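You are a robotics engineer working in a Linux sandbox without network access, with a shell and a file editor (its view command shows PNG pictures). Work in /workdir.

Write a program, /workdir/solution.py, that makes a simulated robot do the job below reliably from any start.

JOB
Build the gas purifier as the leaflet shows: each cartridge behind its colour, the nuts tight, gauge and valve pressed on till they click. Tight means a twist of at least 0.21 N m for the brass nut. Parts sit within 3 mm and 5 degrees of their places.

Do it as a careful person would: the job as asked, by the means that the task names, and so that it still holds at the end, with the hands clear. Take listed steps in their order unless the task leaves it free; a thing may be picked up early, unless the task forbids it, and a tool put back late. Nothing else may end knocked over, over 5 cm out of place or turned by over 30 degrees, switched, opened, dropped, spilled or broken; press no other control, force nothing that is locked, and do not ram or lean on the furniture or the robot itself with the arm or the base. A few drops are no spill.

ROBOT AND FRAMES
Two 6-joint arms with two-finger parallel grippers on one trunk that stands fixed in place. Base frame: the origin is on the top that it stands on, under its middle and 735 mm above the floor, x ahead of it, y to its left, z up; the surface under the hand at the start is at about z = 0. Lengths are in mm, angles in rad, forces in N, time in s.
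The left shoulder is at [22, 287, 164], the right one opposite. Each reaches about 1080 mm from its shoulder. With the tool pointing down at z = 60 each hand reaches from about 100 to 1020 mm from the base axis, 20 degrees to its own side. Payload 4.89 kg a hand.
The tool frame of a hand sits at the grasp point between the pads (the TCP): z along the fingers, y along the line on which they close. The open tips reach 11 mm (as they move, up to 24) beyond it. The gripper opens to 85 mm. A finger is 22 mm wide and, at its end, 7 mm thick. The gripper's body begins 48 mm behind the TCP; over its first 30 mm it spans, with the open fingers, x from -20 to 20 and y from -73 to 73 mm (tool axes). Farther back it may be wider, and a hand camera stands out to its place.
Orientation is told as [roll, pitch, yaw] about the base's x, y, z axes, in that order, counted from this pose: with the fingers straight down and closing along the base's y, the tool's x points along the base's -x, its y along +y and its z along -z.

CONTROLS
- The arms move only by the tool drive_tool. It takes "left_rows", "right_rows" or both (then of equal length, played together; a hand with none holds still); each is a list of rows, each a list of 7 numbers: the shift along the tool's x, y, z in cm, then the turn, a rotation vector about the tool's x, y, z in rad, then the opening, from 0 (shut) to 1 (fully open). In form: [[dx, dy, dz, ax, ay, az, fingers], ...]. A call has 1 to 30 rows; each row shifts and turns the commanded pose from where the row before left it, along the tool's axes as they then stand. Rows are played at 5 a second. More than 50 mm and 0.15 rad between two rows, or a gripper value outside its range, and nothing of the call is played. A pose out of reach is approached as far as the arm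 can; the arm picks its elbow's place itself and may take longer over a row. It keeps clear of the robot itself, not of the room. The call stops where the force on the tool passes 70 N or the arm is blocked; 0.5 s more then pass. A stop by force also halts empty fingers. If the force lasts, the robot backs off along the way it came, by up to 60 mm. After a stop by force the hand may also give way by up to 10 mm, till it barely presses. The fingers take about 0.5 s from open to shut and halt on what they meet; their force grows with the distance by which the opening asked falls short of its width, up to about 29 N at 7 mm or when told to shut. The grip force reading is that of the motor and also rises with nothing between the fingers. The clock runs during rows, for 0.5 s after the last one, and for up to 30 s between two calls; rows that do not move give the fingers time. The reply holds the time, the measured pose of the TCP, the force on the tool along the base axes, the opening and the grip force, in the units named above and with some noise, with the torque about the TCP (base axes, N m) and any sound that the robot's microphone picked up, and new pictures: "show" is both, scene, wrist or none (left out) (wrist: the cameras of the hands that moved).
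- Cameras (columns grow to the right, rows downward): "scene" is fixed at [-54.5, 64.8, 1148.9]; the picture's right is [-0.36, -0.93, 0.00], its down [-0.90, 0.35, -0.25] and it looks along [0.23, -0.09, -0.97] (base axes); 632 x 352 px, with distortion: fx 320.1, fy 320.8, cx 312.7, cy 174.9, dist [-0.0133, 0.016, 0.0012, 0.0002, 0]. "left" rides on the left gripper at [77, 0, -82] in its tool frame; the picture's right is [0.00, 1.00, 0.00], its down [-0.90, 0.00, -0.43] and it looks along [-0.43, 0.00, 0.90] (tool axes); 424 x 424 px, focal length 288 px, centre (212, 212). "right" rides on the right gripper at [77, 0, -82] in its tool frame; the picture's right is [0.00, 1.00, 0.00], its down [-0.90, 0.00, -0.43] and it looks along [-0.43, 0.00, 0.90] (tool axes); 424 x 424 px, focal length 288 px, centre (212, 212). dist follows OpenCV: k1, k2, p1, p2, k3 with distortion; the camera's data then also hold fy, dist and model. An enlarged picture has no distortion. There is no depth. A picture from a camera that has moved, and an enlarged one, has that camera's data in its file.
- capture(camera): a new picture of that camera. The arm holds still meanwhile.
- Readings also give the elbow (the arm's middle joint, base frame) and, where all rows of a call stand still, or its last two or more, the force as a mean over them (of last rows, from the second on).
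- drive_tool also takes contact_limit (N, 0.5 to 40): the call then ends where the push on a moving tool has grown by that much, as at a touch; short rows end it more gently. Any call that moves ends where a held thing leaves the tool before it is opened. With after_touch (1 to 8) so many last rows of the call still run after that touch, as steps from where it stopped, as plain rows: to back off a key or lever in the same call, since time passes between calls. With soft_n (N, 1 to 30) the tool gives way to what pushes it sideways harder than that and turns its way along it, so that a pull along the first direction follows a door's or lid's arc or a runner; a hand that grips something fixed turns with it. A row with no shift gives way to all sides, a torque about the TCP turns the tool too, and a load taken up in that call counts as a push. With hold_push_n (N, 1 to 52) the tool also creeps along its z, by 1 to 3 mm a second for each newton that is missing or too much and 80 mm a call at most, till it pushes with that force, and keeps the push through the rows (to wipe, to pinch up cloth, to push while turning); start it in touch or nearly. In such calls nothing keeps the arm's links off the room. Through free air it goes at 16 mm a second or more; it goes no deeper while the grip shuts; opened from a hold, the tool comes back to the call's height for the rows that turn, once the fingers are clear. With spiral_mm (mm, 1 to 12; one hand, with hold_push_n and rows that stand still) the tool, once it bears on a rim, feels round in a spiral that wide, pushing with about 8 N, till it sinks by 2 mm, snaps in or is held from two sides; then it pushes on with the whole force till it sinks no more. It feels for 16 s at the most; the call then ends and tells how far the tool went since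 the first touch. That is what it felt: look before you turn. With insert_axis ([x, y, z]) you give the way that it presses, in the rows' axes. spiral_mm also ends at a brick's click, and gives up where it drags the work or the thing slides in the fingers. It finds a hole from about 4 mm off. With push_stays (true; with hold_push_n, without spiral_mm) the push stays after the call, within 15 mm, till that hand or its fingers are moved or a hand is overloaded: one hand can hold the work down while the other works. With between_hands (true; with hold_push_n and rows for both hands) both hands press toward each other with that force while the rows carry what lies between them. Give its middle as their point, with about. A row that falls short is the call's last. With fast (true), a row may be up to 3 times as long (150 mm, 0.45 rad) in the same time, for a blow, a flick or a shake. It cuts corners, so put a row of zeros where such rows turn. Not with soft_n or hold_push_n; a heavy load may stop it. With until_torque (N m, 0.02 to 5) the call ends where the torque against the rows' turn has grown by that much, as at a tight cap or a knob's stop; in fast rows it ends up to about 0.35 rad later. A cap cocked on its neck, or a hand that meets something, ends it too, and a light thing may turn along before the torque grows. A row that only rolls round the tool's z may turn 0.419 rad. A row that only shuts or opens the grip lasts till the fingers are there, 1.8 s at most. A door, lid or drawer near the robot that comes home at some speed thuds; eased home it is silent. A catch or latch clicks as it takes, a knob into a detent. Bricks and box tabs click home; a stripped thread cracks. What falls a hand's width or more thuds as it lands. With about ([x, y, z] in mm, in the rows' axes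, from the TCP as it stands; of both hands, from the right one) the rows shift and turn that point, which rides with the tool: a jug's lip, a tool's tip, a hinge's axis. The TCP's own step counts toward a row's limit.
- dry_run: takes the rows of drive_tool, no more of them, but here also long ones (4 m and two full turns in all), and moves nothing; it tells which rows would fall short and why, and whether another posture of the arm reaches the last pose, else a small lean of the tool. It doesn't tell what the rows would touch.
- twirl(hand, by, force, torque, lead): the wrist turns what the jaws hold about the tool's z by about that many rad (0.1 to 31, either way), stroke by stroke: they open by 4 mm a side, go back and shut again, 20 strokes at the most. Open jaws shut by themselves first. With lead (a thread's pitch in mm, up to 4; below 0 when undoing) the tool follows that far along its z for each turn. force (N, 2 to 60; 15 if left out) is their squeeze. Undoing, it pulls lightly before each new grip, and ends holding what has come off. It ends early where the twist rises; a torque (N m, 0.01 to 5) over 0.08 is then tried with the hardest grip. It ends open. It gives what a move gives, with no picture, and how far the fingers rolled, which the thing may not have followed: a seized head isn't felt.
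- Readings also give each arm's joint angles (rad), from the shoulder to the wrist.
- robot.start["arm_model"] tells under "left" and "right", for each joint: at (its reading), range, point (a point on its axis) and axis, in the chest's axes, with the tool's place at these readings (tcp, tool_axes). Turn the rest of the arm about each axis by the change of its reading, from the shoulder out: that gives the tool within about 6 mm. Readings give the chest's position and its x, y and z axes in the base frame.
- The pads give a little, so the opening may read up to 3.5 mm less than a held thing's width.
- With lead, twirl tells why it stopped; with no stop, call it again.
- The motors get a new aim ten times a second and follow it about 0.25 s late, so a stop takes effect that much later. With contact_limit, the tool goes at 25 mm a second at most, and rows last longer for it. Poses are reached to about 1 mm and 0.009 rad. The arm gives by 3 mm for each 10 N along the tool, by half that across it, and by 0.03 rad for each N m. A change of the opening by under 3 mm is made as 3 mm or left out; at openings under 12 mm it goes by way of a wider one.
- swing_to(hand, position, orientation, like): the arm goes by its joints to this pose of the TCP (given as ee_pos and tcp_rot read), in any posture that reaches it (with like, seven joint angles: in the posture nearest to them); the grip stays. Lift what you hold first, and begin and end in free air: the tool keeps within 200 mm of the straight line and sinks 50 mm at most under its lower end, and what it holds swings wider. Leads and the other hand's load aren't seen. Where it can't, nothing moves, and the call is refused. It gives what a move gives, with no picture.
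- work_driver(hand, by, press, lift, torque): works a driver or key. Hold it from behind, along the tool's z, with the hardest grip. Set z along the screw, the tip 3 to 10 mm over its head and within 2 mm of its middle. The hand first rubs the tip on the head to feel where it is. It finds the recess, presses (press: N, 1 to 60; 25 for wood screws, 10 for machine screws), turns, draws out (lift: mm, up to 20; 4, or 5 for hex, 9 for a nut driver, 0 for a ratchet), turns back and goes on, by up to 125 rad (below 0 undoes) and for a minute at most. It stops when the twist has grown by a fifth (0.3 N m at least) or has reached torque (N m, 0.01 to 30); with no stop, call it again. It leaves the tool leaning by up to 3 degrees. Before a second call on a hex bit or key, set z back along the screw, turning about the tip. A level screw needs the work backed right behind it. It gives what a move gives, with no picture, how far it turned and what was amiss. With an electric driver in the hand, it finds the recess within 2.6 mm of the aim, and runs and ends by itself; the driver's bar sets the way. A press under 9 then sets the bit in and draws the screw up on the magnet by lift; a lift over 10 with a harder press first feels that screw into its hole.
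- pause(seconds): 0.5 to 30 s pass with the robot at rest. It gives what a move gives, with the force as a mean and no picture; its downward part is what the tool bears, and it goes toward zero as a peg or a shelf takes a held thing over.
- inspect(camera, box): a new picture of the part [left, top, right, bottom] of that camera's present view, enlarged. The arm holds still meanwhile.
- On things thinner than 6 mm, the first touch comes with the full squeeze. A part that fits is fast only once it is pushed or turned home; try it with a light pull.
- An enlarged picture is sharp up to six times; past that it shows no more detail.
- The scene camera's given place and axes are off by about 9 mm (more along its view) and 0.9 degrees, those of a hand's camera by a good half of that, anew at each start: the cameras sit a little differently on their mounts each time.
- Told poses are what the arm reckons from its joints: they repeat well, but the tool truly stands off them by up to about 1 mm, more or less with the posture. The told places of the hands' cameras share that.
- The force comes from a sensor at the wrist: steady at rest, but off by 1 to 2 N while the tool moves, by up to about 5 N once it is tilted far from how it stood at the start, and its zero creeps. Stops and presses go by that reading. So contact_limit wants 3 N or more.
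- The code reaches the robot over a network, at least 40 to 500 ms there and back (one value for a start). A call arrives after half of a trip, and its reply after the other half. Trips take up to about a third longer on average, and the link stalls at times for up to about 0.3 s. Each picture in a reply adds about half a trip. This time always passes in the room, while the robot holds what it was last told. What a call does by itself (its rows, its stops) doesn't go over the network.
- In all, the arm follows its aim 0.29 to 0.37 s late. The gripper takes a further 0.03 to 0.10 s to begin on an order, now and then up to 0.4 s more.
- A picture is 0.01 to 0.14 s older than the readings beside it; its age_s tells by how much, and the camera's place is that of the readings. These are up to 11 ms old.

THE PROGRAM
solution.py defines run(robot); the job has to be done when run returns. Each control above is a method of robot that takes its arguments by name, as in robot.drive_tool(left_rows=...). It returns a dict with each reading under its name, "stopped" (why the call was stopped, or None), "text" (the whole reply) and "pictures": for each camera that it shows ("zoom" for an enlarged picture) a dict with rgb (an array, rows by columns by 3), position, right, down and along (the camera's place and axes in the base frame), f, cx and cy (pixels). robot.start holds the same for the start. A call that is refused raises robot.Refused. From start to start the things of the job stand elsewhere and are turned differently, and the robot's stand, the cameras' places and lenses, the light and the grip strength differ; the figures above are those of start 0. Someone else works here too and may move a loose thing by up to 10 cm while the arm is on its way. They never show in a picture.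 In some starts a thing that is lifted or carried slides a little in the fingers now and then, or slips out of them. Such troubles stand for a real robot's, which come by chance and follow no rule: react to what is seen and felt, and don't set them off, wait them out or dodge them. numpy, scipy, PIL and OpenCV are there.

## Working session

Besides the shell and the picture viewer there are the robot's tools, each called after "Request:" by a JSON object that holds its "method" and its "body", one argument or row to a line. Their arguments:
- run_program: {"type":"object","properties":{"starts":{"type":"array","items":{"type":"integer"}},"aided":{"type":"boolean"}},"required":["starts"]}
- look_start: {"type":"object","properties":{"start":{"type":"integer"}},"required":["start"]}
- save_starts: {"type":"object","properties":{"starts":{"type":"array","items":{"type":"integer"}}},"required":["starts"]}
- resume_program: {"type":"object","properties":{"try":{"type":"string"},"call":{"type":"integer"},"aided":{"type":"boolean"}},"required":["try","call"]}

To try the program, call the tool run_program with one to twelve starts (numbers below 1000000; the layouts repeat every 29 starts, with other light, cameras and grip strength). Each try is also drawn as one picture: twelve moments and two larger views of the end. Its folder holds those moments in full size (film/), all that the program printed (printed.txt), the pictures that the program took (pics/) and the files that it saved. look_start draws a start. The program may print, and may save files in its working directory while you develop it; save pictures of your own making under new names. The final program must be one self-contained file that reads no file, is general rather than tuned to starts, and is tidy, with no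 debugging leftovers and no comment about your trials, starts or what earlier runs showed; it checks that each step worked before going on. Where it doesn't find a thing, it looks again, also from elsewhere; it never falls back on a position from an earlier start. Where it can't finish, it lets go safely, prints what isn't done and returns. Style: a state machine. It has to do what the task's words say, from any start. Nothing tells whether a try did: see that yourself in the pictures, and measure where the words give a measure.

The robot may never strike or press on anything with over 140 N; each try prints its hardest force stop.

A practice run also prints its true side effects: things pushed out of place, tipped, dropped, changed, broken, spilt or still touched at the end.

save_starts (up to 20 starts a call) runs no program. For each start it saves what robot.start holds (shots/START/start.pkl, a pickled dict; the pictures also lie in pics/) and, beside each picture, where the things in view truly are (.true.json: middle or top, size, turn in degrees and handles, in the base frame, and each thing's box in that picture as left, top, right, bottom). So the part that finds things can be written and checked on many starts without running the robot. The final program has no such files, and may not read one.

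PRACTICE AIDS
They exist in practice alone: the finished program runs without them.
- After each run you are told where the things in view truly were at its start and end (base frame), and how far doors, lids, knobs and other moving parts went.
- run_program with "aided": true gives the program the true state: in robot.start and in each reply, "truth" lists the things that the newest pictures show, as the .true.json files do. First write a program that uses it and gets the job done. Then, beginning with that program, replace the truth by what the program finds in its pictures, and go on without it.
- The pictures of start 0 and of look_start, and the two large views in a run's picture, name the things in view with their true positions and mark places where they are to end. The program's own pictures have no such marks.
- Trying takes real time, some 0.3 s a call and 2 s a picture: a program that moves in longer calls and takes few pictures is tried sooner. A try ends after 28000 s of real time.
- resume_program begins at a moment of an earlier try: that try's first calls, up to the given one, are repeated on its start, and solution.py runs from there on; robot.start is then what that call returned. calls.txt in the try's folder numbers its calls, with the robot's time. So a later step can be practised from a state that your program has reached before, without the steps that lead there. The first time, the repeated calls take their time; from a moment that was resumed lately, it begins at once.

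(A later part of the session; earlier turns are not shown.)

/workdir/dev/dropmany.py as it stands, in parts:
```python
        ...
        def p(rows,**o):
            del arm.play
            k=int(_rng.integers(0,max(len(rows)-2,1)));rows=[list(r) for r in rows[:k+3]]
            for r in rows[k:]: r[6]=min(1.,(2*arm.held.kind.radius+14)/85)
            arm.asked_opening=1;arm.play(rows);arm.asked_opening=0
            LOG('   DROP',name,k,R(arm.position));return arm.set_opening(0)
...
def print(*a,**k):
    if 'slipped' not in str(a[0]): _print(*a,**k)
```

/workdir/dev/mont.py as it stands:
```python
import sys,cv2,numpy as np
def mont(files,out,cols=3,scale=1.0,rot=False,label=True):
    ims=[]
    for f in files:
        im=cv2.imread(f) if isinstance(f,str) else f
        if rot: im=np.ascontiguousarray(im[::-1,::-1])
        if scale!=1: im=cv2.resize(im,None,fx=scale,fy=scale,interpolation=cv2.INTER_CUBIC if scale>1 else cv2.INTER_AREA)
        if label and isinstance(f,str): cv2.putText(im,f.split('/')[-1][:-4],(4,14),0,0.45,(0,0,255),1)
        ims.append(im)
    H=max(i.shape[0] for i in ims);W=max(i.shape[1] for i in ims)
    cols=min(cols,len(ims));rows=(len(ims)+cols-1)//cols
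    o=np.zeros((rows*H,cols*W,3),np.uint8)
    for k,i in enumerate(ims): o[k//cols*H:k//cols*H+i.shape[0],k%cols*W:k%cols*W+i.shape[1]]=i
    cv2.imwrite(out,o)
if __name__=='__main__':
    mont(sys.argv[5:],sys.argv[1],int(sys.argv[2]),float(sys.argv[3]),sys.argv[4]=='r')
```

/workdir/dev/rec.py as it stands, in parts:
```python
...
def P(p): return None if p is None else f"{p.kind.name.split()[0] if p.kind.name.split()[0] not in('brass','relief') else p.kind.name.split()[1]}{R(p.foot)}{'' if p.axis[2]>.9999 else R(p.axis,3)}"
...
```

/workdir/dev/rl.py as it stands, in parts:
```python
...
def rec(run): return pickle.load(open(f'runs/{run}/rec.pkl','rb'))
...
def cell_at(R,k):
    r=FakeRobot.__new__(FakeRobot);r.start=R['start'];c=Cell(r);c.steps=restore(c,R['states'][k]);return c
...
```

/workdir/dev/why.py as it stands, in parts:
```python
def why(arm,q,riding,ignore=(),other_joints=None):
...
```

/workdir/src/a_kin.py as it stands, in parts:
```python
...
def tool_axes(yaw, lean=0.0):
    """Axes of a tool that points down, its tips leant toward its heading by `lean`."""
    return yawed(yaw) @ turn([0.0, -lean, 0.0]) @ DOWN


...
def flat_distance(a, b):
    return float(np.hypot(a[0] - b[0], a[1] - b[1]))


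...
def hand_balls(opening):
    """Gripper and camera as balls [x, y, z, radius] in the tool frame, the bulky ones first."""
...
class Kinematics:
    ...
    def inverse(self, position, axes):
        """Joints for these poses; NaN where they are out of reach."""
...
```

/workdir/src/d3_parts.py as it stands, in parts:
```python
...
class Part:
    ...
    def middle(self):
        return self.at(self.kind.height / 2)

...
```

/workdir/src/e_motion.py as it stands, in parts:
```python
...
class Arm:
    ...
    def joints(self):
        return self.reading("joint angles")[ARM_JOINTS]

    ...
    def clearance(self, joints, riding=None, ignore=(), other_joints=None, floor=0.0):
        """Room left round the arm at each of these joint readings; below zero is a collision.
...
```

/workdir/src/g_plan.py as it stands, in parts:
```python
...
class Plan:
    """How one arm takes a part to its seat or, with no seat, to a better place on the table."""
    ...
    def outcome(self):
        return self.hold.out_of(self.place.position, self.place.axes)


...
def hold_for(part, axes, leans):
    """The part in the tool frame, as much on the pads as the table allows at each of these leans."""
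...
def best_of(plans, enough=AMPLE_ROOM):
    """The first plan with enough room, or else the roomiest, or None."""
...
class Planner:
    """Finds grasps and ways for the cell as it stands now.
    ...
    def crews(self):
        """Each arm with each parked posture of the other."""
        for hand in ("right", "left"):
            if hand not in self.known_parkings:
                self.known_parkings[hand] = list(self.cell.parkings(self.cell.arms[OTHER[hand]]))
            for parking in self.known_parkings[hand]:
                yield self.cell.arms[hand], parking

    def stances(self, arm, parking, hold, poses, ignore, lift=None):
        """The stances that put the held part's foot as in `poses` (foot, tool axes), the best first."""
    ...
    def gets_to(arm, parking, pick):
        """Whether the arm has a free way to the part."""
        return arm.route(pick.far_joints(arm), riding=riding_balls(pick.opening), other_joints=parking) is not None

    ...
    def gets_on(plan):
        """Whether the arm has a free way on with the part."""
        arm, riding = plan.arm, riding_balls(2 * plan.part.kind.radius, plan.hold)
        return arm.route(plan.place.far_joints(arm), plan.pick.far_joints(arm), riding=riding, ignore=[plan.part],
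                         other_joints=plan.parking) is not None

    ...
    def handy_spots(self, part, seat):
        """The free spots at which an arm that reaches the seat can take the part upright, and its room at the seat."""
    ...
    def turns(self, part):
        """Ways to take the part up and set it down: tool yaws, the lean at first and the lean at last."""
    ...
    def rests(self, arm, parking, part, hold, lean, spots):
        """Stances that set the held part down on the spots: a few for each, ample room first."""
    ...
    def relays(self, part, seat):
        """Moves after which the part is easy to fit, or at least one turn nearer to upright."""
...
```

```bash
cd /workdir && cat dev/off.py dev/why.py; for a in "032_start5 67" "032_start5 83" "032_start12 10" "032_start12 28"; do echo "=== $a"; python3 dev/whymove.py $a 2>&1 | cut -c1-230 | head -24; done
```

```text
import pickle,json,sys,glob,time,os
sys.path.insert(0,'dev')
from mont import mont
for f in sorted(glob.glob('src/*.py')): exec(compile(open(f).read(),f,'exec'))
class FakeRobot:
    Refused=KeyError
    def __init__(s,n=0): s.start=pickle.load(open(f'shots/{n}/start.pkl','rb'))
def fcell(n=0):
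    c=Cell(FakeRobot(n));c.floor=0;return c
def fview(c,p):
    c.readings=p['read'];arm=c.arms[p['cam']]
    v=View(p,arm,c.robot_balls(arm));v.tag=p['tag'];v.pic=p;return v
def setq(c,h,q,opening=85):
    a=c.arms[h];p,ax=a.kinematics.forward(np.array(q,float));r=dict(c.readings)
    r[h+'_joint angles']=[q[0],q[1],0,*q[2:]];r[h+'_ee_pos']=p;r[h+'_tcp_rot']=Rotation.from_matrix(ax@DOWN).as_euler('xyz');r[h+'_opening']=opening;c.readings=r
def draw(view,pts,col=(0,0,255),im=None,k=2):
    if im is None:
        im=cv2.resize(np.clip(view.rgb[:,:,::-1]*np.where(view.open,1,.6)[...,None]+np.where(view.open,0,1)[...,None]*np.array([0,40,0]),0,255).astype(np.uint8),None,fx=k,fy=k,interpolation=cv2.INTER_CUBIC)
    for u in view.project(pts):
        if np.abs(u).max()<5000: cv2.circle(im,tuple(np.round(((u+.5)*k-.5)*8).astype(int)),7,col,-1,cv2.LINE_AA,3)
    return im
def why(arm,q,riding,ignore=(),other_joints=None):
    c=arm.cell;g=arm.hull(q,riding);o=c.arms[OTHER[arm.name]];pa=o.hull(o.joints if other_joints is None else other_joints,o.riding_balls())
    out=[]
    for t in MAST+[BENCH,Balls(np.vstack(list(pa.values())))]+c.obstacles(ignore):
        for n,b in g.items():
            if n!='post': d=t.distance(b[:,:3])-b[:,3];out.append((round(float(d.min())),n,int(d.argmin()),t.kind.name if isinstance(t,Part) else type(t).__name__))
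    for a in('wrist','hand','fore'):
        for b in('post','shoulder','upper'):
            if a=='fore' and b!='post': continue
            d=np.linalg.norm(g[a][:,None,:3]-g[b][None,:10,:3],axis=-1)-g[a][:,None,3]-g[b][None,:10,3];out.append((round(float(d.min())),a,int(d.min(1).argmin()),'own '+b))
    return sorted(out)[:3]
=== 032_start5 67
oxygen cartridge [441.  60.  15.] [0.5  0.87 0.  ] handy 11 40.0 free 11 [('right', np.float64(0.51)), ('right', np.float64(0.0)), ('right', np.float64(0.3)), ('left', np.float64(0.7)), ('left', np.float64(0.55)), ('left', np.floa
1.05 -1.02 0.55 (-61, 'right', np.float64(0.51), [(-61, 'fore', 10, 'Surroundings'), (-61, 'wrist', 0, 'Surroundings')], [])
4.19 0.55 -1.02 (-1, 'right', np.float64(0.51), [(-1, 'hand', 2, 'Board'), (2, 'hand', 7, 'sleeve')], [])
1.05 -1.17 0.4 (-103, 'left', np.float64(1.1), [(-103, 'wrist', 0, 'Surroundings'), (-99, 'fore', 10, 'Surroundings')], [])
4.19 0.4 -1.17 (6, 'right', np.float64(0.51), [(6, 'hand', 7, 'sleeve'), (12, 'hand', 2, 'Board')], [(6, True), (6, True)])
1.05 -0.87 0.7 (-37, 'right', np.float64(0.51), [(-37, 'fore', 10, 'Surroundings'), (-37, 'wrist', 9, 'Surroundings')], [])
4.19 0.7 -0.87 (-13, 'right', np.float64(0.51), [(-13, 'wrist', 9, 'Surroundings'), (-10, 'hand', 2, 'Board')], [])
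1.05 0.0 0.0 (34, 'right', np.float64(0.51), [(34, 'hand', 11, 'sleeve'), (35, 'hand', 12, 'Board')], [(34, True)])
1.05 -0.4 -0.4 (6, 'right', np.float64(0.51), [(6, 'hand', 11, 'sleeve'), (25, 'hand', 6, 'Board')], [(6, True), (6, True)])
1.05 0.4 0.4 (9, 'right', np.float64(0.51), [(9, 'wrist', 5, 'Post'), (34, 'hand', 12, 'Board')], [(9, True), (9, True)])
=== 032_start5 83
drying cartridge [ 89. 314.  15.] [0.98 0.2  0.  ] handy 13 27.15897576878379 free 13 [('right', np.float64(0.51)), ('left', np.float64(1.2)), ('left', np.float64(0.55)), ('left', np.float64(0.0)), ('left', np.float64(-0.55)), ('l
0.2 -1.02 0.55 (-34, 'right', np.float64(0.51), [(-34, 'hand', 5, 'sleeve'), (3, 'hand', 26, 'Balls')], [])
3.34 0.55 -1.02 (-36, 'right', np.float64(0.51), [(-36, 'hand', 10, 'sleeve'), (4, 'hand', 12, 'Balls')], [])
0.2 -1.17 0.4 (-33, 'right', np.float64(0.51), [(-33, 'hand', 5, 'sleeve'), (1, 'hand', 26, 'Balls')], [])
3.34 0.4 -1.17 (-29, 'right', np.float64(0.51), [(-29, 'hand', 10, 'sleeve'), (3, 'hand', 6, 'Balls')], [])
0.2 -0.87 0.7 (-34, 'right', np.float64(0.51), [(-34, 'hand', 5, 'sleeve'), (5, 'hand', 33, 'Balls')], [])
3.34 0.7 -0.87 (-32, 'right', np.float64(0.51), [(-32, 'hand', 10, 'sleeve'), (4, 'hand', 12, 'Balls')], [])
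0.2 0.0 0.0 (-65, 'right', np.float64(0.51), [(-65, 'hand', 2, 'Balls'), (-29, 'wrist', 12, 'Balls')], [])
0.2 -0.4 -0.4 (-35, 'right', np.float64(0.51), [(-35, 'hand', 2, 'Balls'), (-29, 'hand', 6, 'sleeve')], [])
0.2 0.4 0.4 (-106, 'right', np.float64(0.51), [(-106, 'wrist', 9, 'Balls'), (-69, 'hand', 1, 'Balls')], [])
=== 032_start12 10
sleeve [100. 132.  50.] [0. 0. 1.] handy 11 26.82876941187382 free 11 [('right', np.float64(0.56)), ('right', np.float64(0.0)), ('right', np.float64(-0.55)), ('right', np.float64(0.3)), ('right', np.float64(-0.3)), ('right', np.fl
0.0 0.0 0.0 (20, 'right', np.float64(0.56), [(20, 'hand', 30, 'drying cartridge'), (43, 'wrist', 5, 'Bar')], [(20, True)])
1.57 0.0 0.0 (40, 'right', np.float64(0.56), [(43, 'wrist', 5, 'Bar'), (45, 'hand', 2, 'Box')], [(40, True)])
3.14 0.0 0.0 (20, 'right', np.float64(0.56), [(20, 'hand', 23, 'drying cartridge'), (43, 'wrist', 5, 'Bar')], [(20, True)])
4.71 0.0 0.0 (40, 'right', np.float64(-1.1), [(43, 'wrist', 5, 'Bar'), (48, 'hand', 37, 'drying cartridge')], [(40, True)])
0.0 -0.25 -0.25 (20, 'right', np.float64(0.56), [(20, 'hand', 30, 'drying cartridge'), (49, 'hand', 6, 'Box')], [(20, True), (20, True)])
1.57 -0.25 -0.25 (40, 'right', np.float64(-1.1), [(46, 'hand', 17, 'drying cartridge'), (52, 'wrist', 9, 'Balls')], [(40, True), (18, True)])
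3.14 -0.25 -0.25 (-7, 'right', np.float64(0.56), [(-7, 'wrist', 5, 'Bar'), (21, 'hand', 23, 'drying cartridge')], [])
4.71 -0.25 -0.25 (38, 'right', np.float64(0.56), [(38, 'wrist', 5, 'Bar'), (47, 'hand', 33, 'drying cartridge')], [(38, True), (38, True)])
0.0 0.25 0.25 (-7, 'right', np.float64(0.56), [(-7, 'wrist', 5, 'Bar'), (21, 'hand', 30, 'drying cartridge')], [])
1.57 0.25 0.25 (19, 'right', np.float64(0.56), [(19, 'hand', 2, 'Box'), (38, 'wrist', 5, 'Bar')], [(19, True), (19, True)])
3.14 0.25 0.25 (20, 'right', np.float64(0.56), [(20, 'hand', 23, 'drying cartridge'), (49, 'hand', 10, 'Box')], [(20, True), (20, True)])
4.71 0.25 0.25 (40, 'right', np.float64(-1.6), [(46, 'hand', 38, 'drying cartridge'), (74, 'hand', 2, 'Balls')], [(40, True), (18, True)])
0.0 -0.5 -0.5 (19, 'right', np.float64(0.56), [(19, 'hand', 30, 'drying cartridge'), (55, 'hand', 5, 'Box')], [(19, True), (19, True)])
1.57 -0.5 -0.5 (40, 'right', np.float64(-1.6), [(41, 'hand', 18, 'drying cartridge'), (63, 'wrist', 9, 'Balls')], [(40, True)])
3.14 -0.5 -0.5 (-52, 'right', np.float64(0.56), [(-52, 'wrist', 5, 'Bar'), (23, 'hand', 23, 'drying cartridge')], [])
4.71 -0.5 -0.5 (38, 'right', np.float64(0.56), [(38, 'hand', 0, 'Box'), (46, 'hand', 33, 'drying cartridge')], [(38, True), (28, True)])
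0.0 0.5 0.5 (-52, 'right', np.float64(0.56), [(-52, 'wrist', 5, 'Bar'), (23, 'hand', 30, 'drying cartridge')], [])
1.57 0.5 0.5 (-4, 'right', np.float64(0.56), [(-4, 'hand', 2, 'Box'), (35, 'hand', 2, 'Post')], [])
3.14 0.5 0.5 (19, 'right', np.float64(0.56), [(19, 'hand', 23, 'drying cartridge'), (55, 'hand', 9, 'Box')], [(19, True), (19, True)])
4.71 0.5 0.5 (39, 'right', np.float64(-1.6), [(39, 'hand', 2, 'drying cartridge'), (60, 'hand', 2, 'Balls')], [(39, True)])
0.0 -0.75 -0.75 (18, 'right', np.float64(0.56), [(18, 'hand', 30, 'drying cartridge'), (60, 'hand', 5, 'Box')], [(18, True), (18, True)])
1.57 -0.75 -0.75 (19, 'right', np.float64(-1.6), [(19, 'upper', 13, 'Bar'), (19, 'wrist', 9, 'Balls')], [(17, True)])
3.14 -0.75 -0.75 (-36, 'right', np.float64(0.56), [(-36, 'wrist', 3, 'Bar'), (15, 'fore', 10, 'Bar')], [])
=== 032_start12 28
sleeve [318. 306.  50.] [0. 0. 1.] handy 8 33.946790269596505 free 8 [('right', np.float64(0.56)), ('right', np.float64(0.0)), ('right', np.float64(-0.55)), ('right', np.float64(0.3)), ('right', np.float64(-0.3)), ('right', np.flo
0.0 0.0 0.0 (40, 'right', np.float64(0.56), [(48, 'hand', 37, 'oxygen cartridge'), (59, 'hand', 5, 'carbon cartridge')], [(40, True)])
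1.57 0.0 0.0 (11, 'right', np.float64(0.56), [(11, 'hand', 30, 'oxygen cartridge'), (63, 'upper', 13, 'Bar')], [(11, True)])
3.14 0.0 0.0 (40, 'right', np.float64(0.56), [(48, 'hand', 16, 'oxygen cartridge'), (59, 'hand', 9, 'carbon cartridge')], [(40, True)])
4.71 0.0 0.0 (11, 'right', np.float64(0.56), [(11, 'hand', 23, 'oxygen cartridge'), (63, 'upper', 13, 'Bar')], [(11, True)])
0.0 -0.25 -0.25 (40, 'right', np.float64(0.56), [(46, 'hand', 33, 'oxygen cartridge'), (61, 'hand', 5, 'carbon cartridge')], [(40, True), (40, True)])
1.57 -0.25 -0.25 (11, 'right', np.float64(0.56), [(11, 'hand', 30, 'oxygen cartridge'), (43, 'upper', 13, 'Bar')], [(11, True), (11, True)])
3.14 -0.25 -0.25 (40, 'right', np.float64(0.56), [(46, 'hand', 17, 'oxygen cartridge'), (46, 'upper', 13, 'Bar')], [(40, True), (7, True)])
4.71 -0.25 -0.25 (12, 'right', np.float64(0.56), [(12, 'hand', 23, 'oxygen cartridge'), (81, 'upper', 13, 'Bar')], [(12, True), (12, True)])
0.0 0.25 0.25 (40, 'right', np.float64(0.56), [(46, 'hand', 38, 'oxygen cartridge'), (46, 'upper', 13, 'Bar')], [(40, True), (7, True)])
1.57 0.25 0.25 (12, 'right', np.float64(0.56), [(12, 'hand', 30, 'oxygen cartridge'), (54, 'hand', 2, 'carbon cartridge')], [(12, True), (12, True)])
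3.14 0.25 0.25 (40, 'right', np.float64(0.56), [(46, 'hand', 12, 'oxygen cartridge'), (61, 'hand', 9, 'carbon cartridge')], [(40, True), (37, True)])
4.71 0.25 0.25 (11, 'right', np.float64(0.56), [(11, 'hand', 23, 'oxygen cartridge'), (43, 'upper', 13, 'Bar')], [(11, True), (11, True)])
0.0 -0.5 -0.5 (37, 'right', np.float64(0.56), [(37, 'wrist', 8, 'Surroundings'), (45, 'fore', 10, 'Surroundings')], [(37, True), (37, True)])
1.57 -0.5 -0.5 (11, 'right', np.float64(0.56), [(11, 'hand', 30, 'oxygen cartridge'), (26, 'upper', 13, 'Bar')], [])
3.14 -0.5 -0.5 (29, 'right', np.float64(0.56), [(29, 'upper', 13, 'Bar'), (42, 'hand', 18, 'oxygen cartridge')], [(29, True)])
4.71 -0.5 -0.5 (13, 'right', np.float64(0.56), [(13, 'hand', 16, 'oxygen cartridge'), (68, 'hand', 0, 'carbon cartridge')], [(13, True), (13, True)])
0.0 0.5 0.5 (29, 'right', np.float64(0.56), [(29, 'upper', 13, 'Bar'), (40, 'hand', 2, 'oxygen cartridge')], [(29, True)])
1.57 0.5 0.5 (13, 'right', np.float64(0.56), [(13, 'hand', 37, 'oxygen cartridge'), (26, 'hand', 2, 'carbon cartridge')], [(13, True), (13, True)])
3.14 0.5 0.5 (37, 'right', np.float64(0.56), [(37, 'wrist', 8, 'Surroundings'), (45, 'fore', 10, 'Surroundings')], [(37, True)])
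4.71 0.5 0.5 (11, 'right', np.float64(0.56), [(11, 'hand', 23, 'oxygen cartridge'), (26, 'upper', 13, 'Bar')], [])
0.0 -0.75 -0.75 (-25, 'right', np.float64(0.56), [(-25, 'wrist', 9, 'Surroundings'), (3, 'fore', 10, 'Surroundings')], [])
1.57 -0.75 -0.75 (-8, 'left', np.float64(1.25), [(10, 'wrist', 9, 'Surroundings'), (11, 'hand', 30, 'oxygen cartridge')], [])
3.14 -0.75 -0.75 (8, 'right', np.float64(0.56), [(8, 'upper', 13, 'Bar'), (19, 'wrist', 9, 'Balls')], [(8, True)])
```

```bash
cd /workdir && ls runs | sed 's/_start.*//' | sort | uniq -c | tail -16 | tr '\n' ' '; echo; for d in runs/0{2,3}*; do [ -f $d/log.txt ] || continue; grep -q "DROP" $d/log.txt && continue; grep -H "slipped out" $d/log.txt | cut -c1-130; done
```

```text
      1 017       1 018       1 019       1 020       1 021       1 022       2 023      10 024       1 025      10 026       3 027      10 028       1 029       8 030      10 031       6 032 
runs/023_start8/log.txt:468 t1198 grasp TROUBLE the brass nut slipped out of the fingers
runs/024_start23/log.txt:134 t252 carry TROUBLE the sleeve slipped out of the fingers
runs/028_start11/log.txt:191 t434 grasp TROUBLE the sleeve slipped out of the fingers
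runs/028_start22/log.txt:112 t253 carry TROUBLE the oxygen cartridge slipped out of the fingers
runs/030_start18/log.txt:236 t451 carry TROUBLE the lid slipped out of the fingers
runs/030_start18/log.txt:589 t1050 carry TROUBLE the lid slipped out of the fingers
```

```bash
cd /workdir && cat > dev/whym2.py <<'EOF'
"""python dev/whym2.py RUN STATE x y : where the relay planning of the part near (x,y) fails"""
exec(open('dev/rl.py').read());exec(open('dev/why.py').read())
R=rec(sys.argv[1]);c=cell_at(R,int(sys.argv[2]));sh=R['states'][int(sys.argv[2])]['shunned']
part=min(c.loose,key=lambda p:flat_distance(p.foot,[float(sys.argv[3]),float(sys.argv[4])]))
seat=next(s for st in c.steps for s in st if s.kind is part.kind);P=Planner(c,sh,True)
spots,room=P.handy_spots(part,seat);print(part.kind.name,part.middle.round(),part.axis.round(2),'handy',np.round(spots)[:,:2].tolist(),room)
for yaws,lean,last in P.turns(part):
    hold=hold_for(part,tool_axes(yaws[0],lean),[lean,last])
    if not hold: print(lean,last,'no hold');continue
    best=None;npick=nrest=non=0
    for arm,pk in P.crews():
        poses=[(part.foot,tool_axes(y,lean)) for y in yaws if np.allclose(tool_axes(y,lean)@hold.axis,part.axis,atol=.05)]
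        for foot,ax in poses:
            q=arm.kinematics.inverse(foot-ax@hold.foot,ax);rid=hand_balls(2*part.kind.radius+11)
            if not np.isnan(q).any():
                o=(round(arm.clearance(q,rid,[part],pk,None)[0]),arm.name,why(arm,q,rid,[part],pk)[:2]);best=max(best or o,o)
        picks=[p for p in P.stances(arm,pk,hold,poses,[part])[:3] if P.gets_to(arm,pk,p)]
        if picks:
            npick+=1;rests=list(islice(P.rests(arm,pk,part,hold,last,spots),24));nrest+=len(rests);non+=sum(P.gets_on(Plan(arm,pk,part,hold,picks[0],r)) for r in rests[:3])
    print(round(lean,2),round(last,2),'picks',npick,'rests',nrest,'on',non,best)
EOF
for a in "032_start5 67 420 24" "032_start12 10 150 -149" "032_start12 28 32 -76" "032_start14 19 154 -168" "032_start14 29 360 -320" "032_start14 52 149 336" "032_start14 63 470 -439"; do echo "=== $a"; python3 dev/whym2.py $a 2>&1 | cut -c1-170; done
```

```text
=== 032_start5 67 420 24
oxygen cartridge [441.  60.  15.] [0.5  0.87 0.  ] handy [[440.0, 60.0], [300.0, 260.0], [240.0, 220.0], [120.0, -80.0], [140.0, 0.0], [180.0, 180.0], [120.0, 160.0], [36
-1.02 0.55 picks 0 rests 0 on 0 (-61, 'right', [(-61, 'fore', 10, 'Surroundings'), (-61, 'wrist', 0, 'Surroundings')])
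0.55 -1.02 picks 0 rests 0 on 0 (-1, 'right', [(-1, 'hand', 2, 'Board'), (2, 'hand', 7, 'sleeve')])
-1.17 0.4 picks 0 rests 0 on 0 (-103, 'left', [(-103, 'wrist', 0, 'Surroundings'), (-99, 'fore', 10, 'Surroundings')])
0.4 -1.17 picks 12 rests 30 on 18 (6, 'right', [(6, 'hand', 7, 'sleeve'), (12, 'hand', 2, 'Board')])
-0.87 0.7 picks 0 rests 0 on 0 (-37, 'right', [(-37, 'fore', 10, 'Surroundings'), (-37, 'wrist', 9, 'Surroundings')])
0.7 -0.87 picks 0 rests 0 on 0 (-13, 'right', [(-13, 'wrist', 9, 'Surroundings'), (-10, 'hand', 2, 'Board')])
0.0 0.0 picks 12 rests 234 on 36 (34, 'right', [(34, 'hand', 11, 'sleeve'), (35, 'hand', 12, 'Board')])
-0.4 -0.4 picks 12 rests 171 on 36 (6, 'right', [(6, 'hand', 11, 'sleeve'), (25, 'hand', 6, 'Board')])
0.4 0.4 picks 3 rests 72 on 9 (9, 'right', [(9, 'wrist', 5, 'Post'), (34, 'hand', 12, 'Board')])
=== 032_start12 10 150 -149
sleeve [ 171. -104.   24.] [0.43 0.9  0.  ] handy [[140.0, -40.0], [140.0, 20.0], [420.0, -240.0], [420.0, -180.0], [420.0, -460.0], [380.0, 140.0], [380.0, -520.0], [460
-1.02 0.55 picks 0 rests 0 on 0 (-14, 'right', [(-14, 'hand', 16, 'Box'), (-8, 'hand', 4, 'Post')])
0.55 -1.02 picks 0 rests 0 on 0 (-8, 'right', [(-8, 'hand', 34, 'Box'), (20, 'hand', 9, 'Post')])
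-1.17 0.4 picks 0 rests 0 on 0 (-14, 'right', [(-14, 'hand', 16, 'Box'), (-13, 'hand', 4, 'Post')])
0.4 -1.17 picks 0 rests 0 on 0 (-8, 'right', [(-8, 'hand', 33, 'Box'), (20, 'hand', 30, 'Post')])
-0.87 0.7 picks 0 rests 0 on 0 (-12, 'right', [(-12, 'hand', 16, 'Box'), (1, 'hand', 4, 'Post')])
0.7 -0.87 picks 0 rests 0 on 0 (-9, 'right', [(-9, 'hand', 34, 'Box'), (10, 'hand', 2, 'Box')])
0.0 0.0 picks 0 rests 0 on 0 (-6, 'right', [(-6, 'hand', 12, 'Box'), (17, 'hand', 5, 'Post')])
-0.4 -0.4 picks 0 rests 0 on 0 (-8, 'right', [(-8, 'hand', 12, 'Box'), (20, 'hand', 23, 'Post')])
0.4 0.4 picks 0 rests 0 on 0 (-24, 'right', [(-7, 'hand', 12, 'Box'), (-5, 'wrist', 5, 'own upper')])
=== 032_start12 28 32 -76
sleeve [ 75. -49.  24.] [0.84 0.54 0.  ] handy [[120.0, 80.0], [80.0, 120.0], [380.0, 140.0], [340.0, -520.0], [540.0, -420.0], [520.0, -520.0], [400.0, -520.0]] 33.94679
-1.02 0.55 picks 0 rests 0 on 0 (0, 'right', [(0, 'hand', 6, 'sleeve'), (18, 'hand', 0, 'Box')])
0.55 -1.02 picks 0 rests 0 on 0 (11, 'right', [(11, 'hand', 6, 'Box'), (19, 'hand', 2, 'Box')])
-1.17 0.4 picks 0 rests 0 on 0 (-5, 'right', [(-5, 'hand', 6, 'sleeve'), (3, 'hand', 0, 'Box')])
0.4 -1.17 picks 0 rests 0 on 0 (1, 'right', [(1, 'hand', 6, 'Box'), (26, 'hand', 9, 'sleeve')])
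-0.87 0.7 picks 0 rests 0 on 0 (7, 'right', [(7, 'hand', 6, 'sleeve'), (25, 'hand', 33, 'Post')])
0.7 -0.87 picks 0 rests 0 on 0 (-3, 'right', [(-3, 'hand', 2, 'Box'), (15, 'hand', 9, 'sleeve')])
0.0 0.0 picks 0 rests 0 on 0 (-18, 'right', [(-18, 'hand', 10, 'Box'), (11, 'hand', 10, 'Post')])
-0.4 -0.4 picks 0 rests 0 on 0 (1, 'right', [(1, 'hand', 10, 'Box'), (26, 'hand', 5, 'sleeve')])
0.4 0.4 picks 0 rests 0 on 0 (-26, 'right', [(-26, 'hand', 11, 'Box'), (-10, 'hand', 10, 'Post')])
=== 032_start14 19 154 -168
gauge [ 140. -160.   19.] [-0.79  0.46  0.4 ] handy [[140.0, -160.0], [340.0, -300.0], [400.0, -300.0], [360.0, -500.0], [380.0, 140.0]] 22.166804967821065
-0.61 0.55 picks 0 rests 0 on 0 (-13, 'right', [(-13, 'hand', 7, 'sleeve'), (13, 'wrist', 9, 'Bar')])
0.55 -0.61 picks 0 rests 0 on 0 (-9, 'right', [(-9, 'hand', 11, 'sleeve'), (18, 'hand', 2, 'Post')])
-0.76 0.4 picks 0 rests 0 on 0 (-20, 'right', [(-20, 'hand', 7, 'sleeve'), (-6, 'wrist', 9, 'Bar')])
0.4 -0.76 picks 7 rests 35 on 21 (4, 'right', [(4, 'hand', 11, 'sleeve'), (24, 'hand', 2, 'Post')])
-0.46 0.7 picks 0 rests 0 on 0 (-2, 'right', [(-2, 'hand', 7, 'sleeve'), (31, 'hand', 30, 'brass nut')])
0.7 -0.46 picks 0 rests 0 on 0 (-18, 'right', [(-18, 'hand', 11, 'sleeve'), (0, 'wrist', 9, 'Bar')])
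0.0 0.0 picks 7 rests 168 on 21 (33, 'right', [(22, 'wrist', 5, 'own upper'), (33, 'hand', 33, 'brass nut')])
-0.4 -0.4 picks 7 rests 168 on 21 (4, 'right', [(4, 'hand', 7, 'sleeve'), (31, 'hand', 30, 'brass nut')])
0.4 0.4 picks 7 rests 168 on 21 (33, 'right', [(25, 'wrist', 5, 'own upper'), (33, 'hand', 33, 'brass nut')])
=== 032_start14 29 360 -320
relief valve [ 380. -320.   14.] [1.  0.  0.1] handy [[380.0, -320.0], [340.0, -360.0], [340.0, -420.0], [340.0, -280.0], [440.0, -320.0], [360.0, -480.0], [380.0, 140.0]
-0.92 0.55 picks 0 rests 0 on 0 (-22, 'right', [(-22, 'wrist', 9, 'Surroundings'), (10, 'hand', 11, 'Board')])
0.55 -0.92 picks 0 rests 0 on 0 (-150, 'left', [(-39, 'wrist', 0, 'Board'), (-37, 'fore', 10, 'Board')])
-1.07 0.4 picks 0 rests 0 on 0 (-43, 'right', [(-43, 'wrist', 9, 'Surroundings'), (5, 'hand', 11, 'Board')])
0.4 -1.07 picks 0 rests 0 on 0 (-164, 'left', [(-33, 'shoulder', 4, 'Box'), (-30, 'upper', 0, 'Box')])
-0.77 0.7 picks 7 rests 42 on 21 (6, 'right', [(6, 'wrist', 9, 'Surroundings'), (19, 'hand', 11, 'Board')])
0.7 -0.77 picks 0 rests 0 on 0 (-138, 'left', [(-50, 'fore', 10, 'Board'), (-48, 'wrist', 1, 'Board')])
0.0 0.0 picks 7 rests 168 on 21 (40, 'right', [(65, 'shoulder', 5, 'brass nut'), (68, 'hand', 26, 'Board')])
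-0.4 -0.4 picks 7 rests 168 on 21 (40, 'right', [(51, 'hand', 11, 'Board'), (53, 'wrist', 12, 'Board')])
0.4 0.4 picks 0 rests 0 on 0 (-244, 'left', [(-49, 'shoulder', 4, 'Box'), (-46, 'upper', 0, 'Box')])
=== 032_start14 52 149 336
sleeve [190. 365.  24.] [0.81 0.59 0.  ] handy [[320.0, 240.0], [340.0, 180.0], [280.0, 280.0], [320.0, -400.0]] 40.0
-1.02 0.55 picks 0 rests 0 on 0 (-100, 'left', [(-100, 'wrist', 9, 'Surroundings'), (-39, 'fore', 10, 'Surroundings')])
0.55 -1.02 picks 0 rests 0 on 0 None
-1.17 0.4 picks 0 rests 0 on 0 (-117, 'left', [(-117, 'wrist', 9, 'Surroundings'), (-68, 'fore', 10, 'Surroundings')])
0.4 -1.17 picks 0 rests 0 on 0 (13, 'right', [(13, 'upper', 13, 'Bar'), (23, 'wrist', 9, 'Surroundings')])
-0.87 0.7 picks 0 rests 0 on 0 (-77, 'left', [(-77, 'wrist', 9, 'Surroundings'), (-6, 'fore', 10, 'Surroundings')])
0.7 -0.87 picks 0 rests 0 on 0 None
0.0 0.0 picks 0 rests 0 on 0 (1, 'right', [(1, 'upper', 13, 'Bar'), (15, 'hand', 2, 'Balls')])
-0.4 -0.4 picks 0 rests 0 on 0 (13, 'right', [(13, 'upper', 13, 'Bar'), (23, 'wrist', 9, 'Surroundings')])
0.4 0.4 picks 0 rests 0 on 0 (-7, 'right', [(-7, 'upper', 13, 'Bar'), (3, 'wrist', 12, 'Balls')])
=== 032_start14 63 470 -439
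lid [ 481. -439.   25.] [1. 0. 0.] handy [[480.0, -440.0], [420.0, -420.0], [320.0, -400.0], [340.0, 180.0], [320.0, 240.0], [280.0, 280.0]] 40.0
-1.02 0.55 picks 0 rests 0 on 0 (-116, 'right', [(-116, 'wrist', 9, 'Surroundings'), (-72, 'fore', 10, 'Surroundings')])
0.55 -1.02 picks 0 rests 0 on 0 (-30, 'right', [(-30, 'wrist', 9, 'Surroundings'), (6, 'hand', 2, 'Surroundings')])
-1.17 0.4 picks 0 rests 0 on 0 (-134, 'right', [(-134, 'wrist', 9, 'Surroundings'), (-96, 'fore', 10, 'Surroundings')])
0.4 -1.17 picks 7 rests 14 on 14 (8, 'right', [(8, 'wrist', 9, 'Surroundings'), (15, 'hand', 2, 'Surroundings')])
-0.87 0.7 picks 0 rests 0 on 0 (-94, 'right', [(-94, 'wrist', 9, 'Surroundings'), (-45, 'fore', 10, 'Surroundings')])
0.7 -0.87 picks 0 rests 0 on 0 (-62, 'right', [(-62, 'wrist', 9, 'Surroundings'), (-7, 'fore', 10, 'Surroundings')])
0.0 0.0 picks 7 rests 168 on 21 (40, 'right', [(68, 'shoulder', 5, 'brass nut'), (70, 'shoulder', 5, 'brass nut')])
-0.4 -0.4 picks 7 rests 168 on 21 (9, 'right', [(9, 'wrist', 9, 'Surroundings'), (53, 'fore', 10, 'Surroundings')])
0.4 0.4 picks 7 rests 168 on 21 (40, 'right', [(49, 'wrist', 5, 'own upper'), (60, 'wrist', 5, 'own shoulder')])
```

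```bash
cd /workdir && cat > /tmp/t.py <<'EOF'
exec(open('dev/rl.py').read());exec(open('dev/why.py').read())
R=rec(sys.argv[1]);st=R['states'][int(sys.argv[2])];c=cell_at(R,int(sys.argv[2]));sh=st['shunned']
part=min(c.loose,key=lambda p:flat_distance(p.foot,[float(sys.argv[3]),float(sys.argv[4])]))
seat=next(s for st in c.steps for s in st if s.kind is part.kind);print(seat.spot,len(sh),[a.joints.round(2) for a in c.arms.values()])
for th in (0,1):
    P=Planner(c,sh,th);t=time.time();m=best_of(P.relays(part,seat));print(th,m and (m.room,m.outcome.foot.round(),m.outcome.axis.round(2)),len(P.known_outcomes),time.time()-t)
EOF
for a in "032_start5 67 420 24" "032_start14 19 154 -168" "032_start14 29 360 -320" "032_start14 63 470 -439"; do echo "=== $a"; python3 /tmp/t.py $a 2>&1 | cut -c1-170; done; grep -n -B14 "NO PLAN oxygen" runs/032_start5/log.txt | cut -c1-200
```

```text
=== 032_start5 67 420 24
(0.0, 80.0) 1 [array([ 0.51, -0.  ,  0.5 ,  0.5 ,  1.57, -0.01]), array([ 0.7 ,  0.44,  1.63,  2.07,  1.57, -0.35])]
0 (np.float64(31.404495126140503), array([419.,  24.,  15.]), array([0.5 , 0.87, 0.  ])) 3 4.983590364456177
1 (np.float64(33.839801505115084), array([419.,  24.,  15.]), array([0.5 , 0.87, 0.  ])) 3 5.21435809135437
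=== 032_start14 19 154 -168
(-64.0, 40.0) 0 [array([ 0.54,  0.  ,  0.5 ,  0.5 ,  1.57, -0.01]), array([ 0.79, -0.56,  2.52,  1.96,  1.57, -1.82])]
0 (np.float64(27.91174572227184), array([ 154., -168.,   11.]), array([-0.79,  0.46,  0.4 ])) 5 9.2101571559906
1 (np.float64(32.74193249270153), array([ 154., -168.,   11.]), array([-0.79,  0.46,  0.4 ])) 5 11.173891067504883
=== 032_start14 29 360 -320
(-64.0, -40.0) 1 [array([ 0.54,  0.  ,  0.5 ,  0.5 ,  1.57, -0.01]), array([-0.11, -0.26,  2.41,  2.14,  1.57, -0.11])]
0 (np.float64(40.0), array([ 360., -320.,   12.]), array([1. , 0. , 0.1])) 2 2.9850661754608154
1 (np.float64(40.0), array([ 360., -320.,   12.]), array([1. , 0. , 0.1])) 2 2.89017391204834
=== 032_start14 63 470 -439
(0.0, 80.0) 1 [array([ 0.54,  0.  ,  0.5 ,  0.5 ,  1.57, -0.01]), array([-0.37, -0.08,  2.2 ,  2.12,  1.56, -0.37])]
0 (np.float64(40.0), array([ 470., -440.,   25.]), array([1., 0., 0.])) 2 2.1953110694885254
1 (np.float64(40.0), array([ 470., -440.,   25.]), array([1., 0., 0.])) 2 2.3093321323394775
347-       s177 measure_held d[0.0, 0.1, 0.1] ax[-0.0, 0.0, -0.008] sh1.0  | 
348-635 t1390 s177 carry>SET_DOWN cpu1 oxygen[67.8, 0.0, 22.0][-1.0, 0.0, 0.005] open 29.5
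349-       feel True oxygen[419.2, 23.2, 15.4][0.497, 0.868, -0.005] [1.0, -0.5, 0.2]
350-637 t1391 s178 set_down>CHOOSE cpu0 
351-641 t1402 s178 choose>APPROACH cpu5 #66 oxygen[419.0, 23.3, 15.0][0.5, 0.866, 0.0] right park 0.51 pick z[0.0, 0.0, -1.0] r32/32 -> oxygen[419.0, 23.6, 15.0][0.5, 0.866, 0.0]
352-       s178 measure_resting d[-0.1, -0.2, 0.0] ax[-0.006, 0.003, 0.0] sh0.76  | 
353-       s179 measure_resting d[0.3, -0.3, 0.0] ax[-0.001, 0.0, 0.0] sh0.83  | 
354-641 t1402 s178 approach>GRASP cpu1 oxygen[419.2, 22.8, 15.0][0.494, 0.87, 0.0]
355-646 t1412 s180 grasp>CARRY cpu0 oxygen[68.8, 0.0, 23.4][-1.0, 0.0, -0.004] open 29.2
356-       s181 measure_held d[0.0, 0.1, 0.1] ax[-0.0, 0.0, -0.007] sh1.0  | 
357-658 t1428 s181 carry>SET_DOWN cpu1 oxygen[68.7, 0.0, 23.0][-1.0, 0.0, 0.003] open 29.2
358-       feel True oxygen[419.5, 23.8, 15.3][0.502, 0.865, -0.001] [0.5, -1.1, 0.0]
359-660 t1429 s182 set_down>CHOOSE cpu0 
360-664 t1440 s182 choose>APPROACH cpu6 #67 oxygen[419.6, 23.7, 15.0][0.5, 0.866, 0.0] right park 0.51 pick z[0.0, 0.0, -1.0] r31/32 -> oxygen[419.0, 23.6, 15.0][0.5, 0.866, 0.0]
361:NO PLAN oxygen[419.6, 23.7, 15.0][0.5, 0.866, 0.0] 67
```

```bash
cd /workdir && sed -n 272,303p runs/032_start12/log.txt | cut -c1-210; echo ======; sed -n 328,345p runs/032_start1/log.txt | cut -c1-230; echo =====; sed -n 44,52p runs/032_start12/log.txt | cut -c1-200
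```

```text
529 t1266 s167 set_down>CHOOSE cpu0 
533 t1271 s167 choose>APPROACH cpu1 #55 nut[336.7, -507.0, 14.0][0.5, 0.866, 0.0] right park 0.56 pick z[-0.43, -0.74, -0.52] r25/32 -> nut[340.0, -500.0, 0.0]
533 t1271 s167 approach>CHOOSE cpu0 nut[336.7, -507.0, 14.0][0.5, 0.866, 0.0] lost ['nut[336.7, -507.0, 14.0][0.5, 0.866, 0.0]']
536 t1278 s168 choose>SEARCH cpu0 
536 t1278 s168 search>EXAMINE cpu0 target [341.0, -500.0, 25.0] guesses ['nut[323.8, -521.6, 14.0][0.707, -0.707, 0.0]'] missing ['brass nut']
      truth [('lid', [53.0, -126.0, 11.0], 0), ('nut', [427.0, -408.0, 9.0], 180)]
538 t1281 s169 examine>CHOOSE cpu13 found nut[328.7, -521.8, 6.8][-0.024, -0.731, 0.682] err [-112.5, -87.1, 3.6] tilt 0
542 t1288 s171 choose>APPROACH cpu1 #57 nut[328.7, -521.8, 6.8][-0.024, -0.731, 0.682] right park 0.56 pick z[0.01, 0.27, -0.96] r40/35 -> nut[340.0, -520.0, 0.0]
       s171 measure_resting d[2.5, 3.5, 0.0] ax[-0.028, 0.001, 0.0] sh0.26 err [-112.5, -87.1, 3.6] tilt 0 | err [-110.2, -83.5, 3.6] tilt 0
       s172 measure_resting d[-9.6, -2.2, 7.2] ax[0.925, 0.243, -0.682] sh0.27 err [-110.2, -83.5, 3.6] tilt 0 | err [-111.9, -83.6, 5.0] tilt 0
542 t1288 s171 approach>CHOOSE cpu8 nut[321.7, -520.5, 14.0][0.873, -0.487, 0.0] lost []
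548 t1316 s173 choose>APPROACH cpu4 #58 nut[321.7, -520.5, 14.0][0.873, -0.487, 0.0] right park 0.56 pick z[0.0, 0.0, -1.0] r40/40 -> nut[340.0, -511.5, 14.0][-0.0, -1.0, 0.0]
       s173 measure_resting d[1.2, -0.1, 0.0] ax[0.045, 0.091, 0.0] sh0.31 err [-111.9, -83.6, 5.0] tilt 0 | err [-110.3, -82.9, 5.0] tilt 0
       s174 measure_resting d[0.3, -0.5, 0.0] ax[0.025, 0.063, 0.0] sh0.29 err [-110.3, -82.9, 5.0] tilt 0 | err [-109.8, -82.9, 5.0] tilt 0
548 t1316 s173 approach>GRASP cpu5 nut[323.2, -521.1, 14.0][0.943, -0.333, 0.0]
553 t1326 grasp TROUBLE the fingers did not shut on the brass nut
558 t1339 s175 recover>CHOOSE cpu0 
560 t1341 s175 choose>APPROACH cpu6 #59 nut[323.2, -521.1, 14.0][0.943, -0.333, 0.0] right park 0.56 pick z[-0.37, 0.13, -0.92] r40/40 -> nut[332.6, -515.8, 14.0][0.866, -0.5, 0.0]
       s175 measure_resting d[-0.9, 0.5, 0.0] ax[0.003, 0.01, 0.0] sh0.27 err [-109.8, -82.9, 5.0] tilt 0 | err [-110.7, -82.3, 5.0] tilt 0
       s176 measure_resting d[0.6, 1.7, 0.0] ax[-0.036, -0.09, 0.0] sh0.32 err [-110.7, -82.3, 5.0] tilt 0 | err [-110.3, -81.3, 5.0] tilt 0
560 t1341 s175 approach>GRASP cpu8 nut[322.9, -518.8, 14.0][0.91, -0.414, 0.0]
565 t1352 grasp TROUBLE the fingers did not shut on the brass nut
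572 t1368 s177 recover>CHOOSE cpu0 
574 t1371 s177 choose>APPROACH cpu12 #60 nut[322.9, -518.8, 14.0][0.91, -0.414, 0.0] right park 0.56 pick z[-0.48, 0.22, -0.85] r3/26 -> nut[340.0, -520.0, 0.0]
       s177 measure_resting None sh0.29 err [-110.3, -81.3, 5.0] tilt 0 | 
574 t1371 s177 approach>CHOOSE cpu1 nut[322.9, -518.8, 14.0][0.91, -0.414, 0.0] lost ['nut[322.9, -518.8, 14.0][0.91, -0.414, 0.0]']
578 t1393 s178 choose>SEARCH cpu0 
578 t1393 s178 search>EXAMINE cpu1 target [331.0, -522.0, 25.0] guesses ['nut[427.3, -412.0, 0.0]'] missing ['brass nut']
      truth [('lid', [53.0, -126.0, 11.0], 0), ('nut', [427.0, -408.0, 9.0], 180)]
580 t1395 s179 examine>CHOOSE cpu11 found nut[425.8, -407.9, 17.0][0.0, 0.0, -1.0] err [-1.2, 0.1, -0.5] tilt 180
584 t1402 s181 choose>APPROACH cpu3 #62 nut[440.4, -440.1, -0.0] right park 0.56 pick z[0.0, 0.0, -1.0] r19/40 -> nut[500.0, -500.0, 0.0]
NO PLAN nut[425.8, -407.9, 17.0][0.0, 0.0, -1.0] 62
======
577 t1132 s172 carry>SET_DOWN cpu1 oxygen[67.6, 0.0, 22.2][-1.0, 0.0, 0.007] open 29.5
       feel True oxygen[399.3, 343.3, 15.1][0.502, 0.865, -0.0] [0.3, 0.6, 1.8]
579 t1136 s173 set_down>CHOOSE cpu0 
583 t1145 s173 choose>APPROACH cpu3 #71 oxygen[399.4, 343.3, 15.0][0.5, 0.866, 0.0] left park 1.07 pick z[-0.19, -0.34, -0.92] r40/15 -> oxygen[120.0, 80.0, 0.0]
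       s173 measure_resting d[2.1, -1.6, 0.0] ax[0.003, -0.001, 0.0] sh0.95 err [-2.6, 1.7, 0.0] tilt 90 | err [-0.4, -0.1, 0.0] tilt 90
       s174 measure_resting d[-0.1, -0.4, 0.0] ax[-0.0, 0.0, 0.0] sh0.92 err [-0.4, -0.1, 0.0] tilt 90 | err [-0.4, -0.5, 0.0] tilt 90
583 t1145 s173 approach>GRASP cpu1 oxygen[401.4, 341.2, 15.0][0.503, 0.865, 0.0]
589 t1159 s175 grasp>CARRY cpu0 oxygen[-63.6, -0.0, 44.9][0.923, 0.0, -0.385] open 29.3
       s176 measure_held d[0.1, 0.0, 0.4] ax[0.002, 0.001, 0.0] sh1.0 err [0.5, 0.7, -0.1] tilt 179 | err [0.6, 0.8, 0.3] tilt 179
598 t1170 s176 carry>SET_DOWN cpu1 oxygen[-63.3, 0.0, 44.8][0.922, 0.0, -0.387] open 29.3
     602 drive_tool 1182.1 stopped in row 3 (left hand): the force on the tool passed its limit at 70 N (the readings are from after the stop); the commanded pose is now the measured one []
601 t1180 set_down TROUBLE the left arm did not reach its aim: stopped in row 3 (left hand): the force on the tool passed its limit at 70 N (the readings are from after the stop); the commanded pose is now the measured one
602 t1182 s177 recover>CARRY cpu0 
       s177 measure_held d[-0.0, 0.0, 0.1] ax[-0.0, -0.0, 0.0] sh1.0 err [0.0, -0.5, 0.3] tilt 90 | err [0.0, -0.4, 0.4] tilt 90
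603 t1183 s177 carry>SET_DOWN cpu1 oxygen[-63.6, 0.0, 44.8][0.923, 0.0, -0.385] open 29.3
       feel True oxygen[444.2, 341.5, 15.1][-0.5, 0.866, -0.001] [0.5, 0.2, 0.2]
605 t1190 s178 set_down>CHOOSE cpu0 
609 t1199 s178 choose>APPROACH cpu1 #72 oxygen[444.2, 341.5, 15.0][-0.5, 0.866, 0.0] left park 1.07 pick z[0.43, -0.74, -0.52] r26/23 -> oxygen[400.0, 340.0, 0.0]
=====
126 t287 s50 choose>APPROACH cpu0 #11 lid[565.6, -510.8, 0.0] right park 0.56 pick z[0.0, 0.0, -1.0] r40/26 -> (0.0, -80.0)
       s50 measure_resting d[-0.1, -0.5, 0.0] ax[0.0, 0.0, 0.0] sh0.95 err [-0.4, 0.2, -0.5] tilt 0 | err [-0.5, -0.3, -0.5] tilt 0
       s51 measure_resting d[0.2, -0.1, 0.0] ax[0.0, 0.0, 0.0] sh0.86 err [-0.5, -0.3, -0.5] tilt 0 | err [-0.3, -0.4, -0.5] tilt 0
126 t287 s50 approach>GRASP cpu1 lid[565.7, -511.4, 0.0]
131 t325 grasp TROUBLE the hand met something on its way to the lid
133 t329 s52 recover>CHOOSE cpu0 
135 t331 s52 choose>APPROACH cpu0 #12 lid[565.7, -511.4, 0.0] right park 0.56 pick z[0.0, 0.0, -1.0] r40/26 -> (0.0, 0.0)
       s52 measure_resting d[-0.5, 0.2, 0.0] ax[0.0, 0.0, 0.0] sh0.93 err [-0.3, -0.4, -0.5] tilt 0 | err [-0.8, -0.2, -0.5] tilt 0
       s53 measure_resting d[0.5, -0.0, 0.0] ax[0.0, 0.0, 0.0] sh0.79 err [-0.8, -0.2, -0.5] tilt 0 | err [-0.3, -0.2, -0.5] tilt 0
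```

```bash
cd /workdir && sed -n 10,42p runs/032_start5/log.txt | cut -c1-200 | head -22; echo ======; sed -n 160,192p runs/032_start5/log.txt | cut -c1-200 | head -22
```

```text
86 t222 s36 recover>RELEASE cpu0 
86 t222 s36 release>VERIFY cpu0 
88 t224 s36 choose>SEARCH cpu0 
88 t224 s36 search>CHOOSE cpu0 target [240.0, -30.0, 25.0] guesses [] missing ['gauge']
      truth [('gauge', [301.0, -65.0, 161.0], 26)]
90 t226 s37 choose>SEARCH cpu0 
90 t226 s37 search>CHOOSE cpu1 target [240.0, -30.0, 25.0] guesses [] missing ['gauge']
      truth [('gauge', [301.0, -70.0, 156.0], 14)]
92 t229 s38 choose>SEARCH cpu0 
92 t229 s38 search>CHOOSE cpu1 target [384.0, -88.0, 25.0] guesses [] missing ['gauge']
      truth [('gauge', [301.0, -70.0, 156.0], 14)]
94 t233 s39 choose>SEARCH cpu0 
94 t233 s39 search>CHOOSE cpu1 target [128.0, -152.0, 25.0] guesses [] missing ['gauge']
      truth [('gauge', [301.0, -70.0, 156.0], 14)]
96 t238 s40 choose>SEARCH cpu0 
96 t238 s40 search>CHOOSE cpu1 target [64.0, 8.0, 25.0] guesses [] missing ['gauge']
      truth [('gauge', [301.0, -70.0, 156.0], 14)]
98 t244 s41 choose>SEARCH cpu0 
98 t244 s41 search>CHOOSE cpu1 target [192.0, 136.0, 25.0] guesses [] missing ['gauge']
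      truth [('gauge', [301.0, -70.0, 156.0], 14)]
100 t247 s42 choose>SEARCH cpu0 
100 t247 s42 search>CHOOSE cpu1 target [288.0, 168.0, 25.0] guesses [] missing ['gauge']
======
316 t716 s96 choose>SEARCH cpu0 
316 t716 s96 search>EXAMINE cpu1 target [160.0, -120.0, 25.0] guesses ['lid[596.2, -564.2, 0.0]'] missing ['lid']
      truth []
318 t720 s97 examine>CHOOSE cpu0 dismissed lid[596.2, -564.2, 0.0] 
319 t725 s97 choose>SEARCH cpu0 
319 t725 s97 search>EXAMINE cpu1 target [160.0, 104.0, 25.0] guesses ['lid[926.8, -708.2, 0.0]'] missing ['lid']
      truth []
322 t734 s98 examine>CHOOSE cpu0 dismissed lid[926.8, -708.2, 0.0] 
323 t742 s98 choose>SEARCH cpu0 
323 t742 s98 search>CHOOSE cpu1 target [480.0, -184.0, 25.0] guesses [] missing ['lid']
      truth []
325 t748 s99 choose>SEARCH cpu0 
325 t748 s99 search>EXAMINE cpu1 target [64.0, -24.0, 25.0] guesses ['lid[-103.5, -7.5, 0.0]'] missing ['lid']
      truth []
327 t752 s100 examine>CHOOSE cpu11 dismissed lid[-103.5, -7.5, 0.0] 
333 t772 s103 choose>SEARCH cpu0 
333 t772 s103 search>CHOOSE cpu2 target [512.0, 168.0, 25.0] guesses [] missing ['lid']
      truth []
337 t793 s104 choose>SEARCH cpu0 
337 t793 s104 search>CHOOSE cpu2 target [96.0, 200.0, 25.0] guesses [] missing ['lid']
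      truth []
340 t807 s105 choose>SEARCH cpu0 
```

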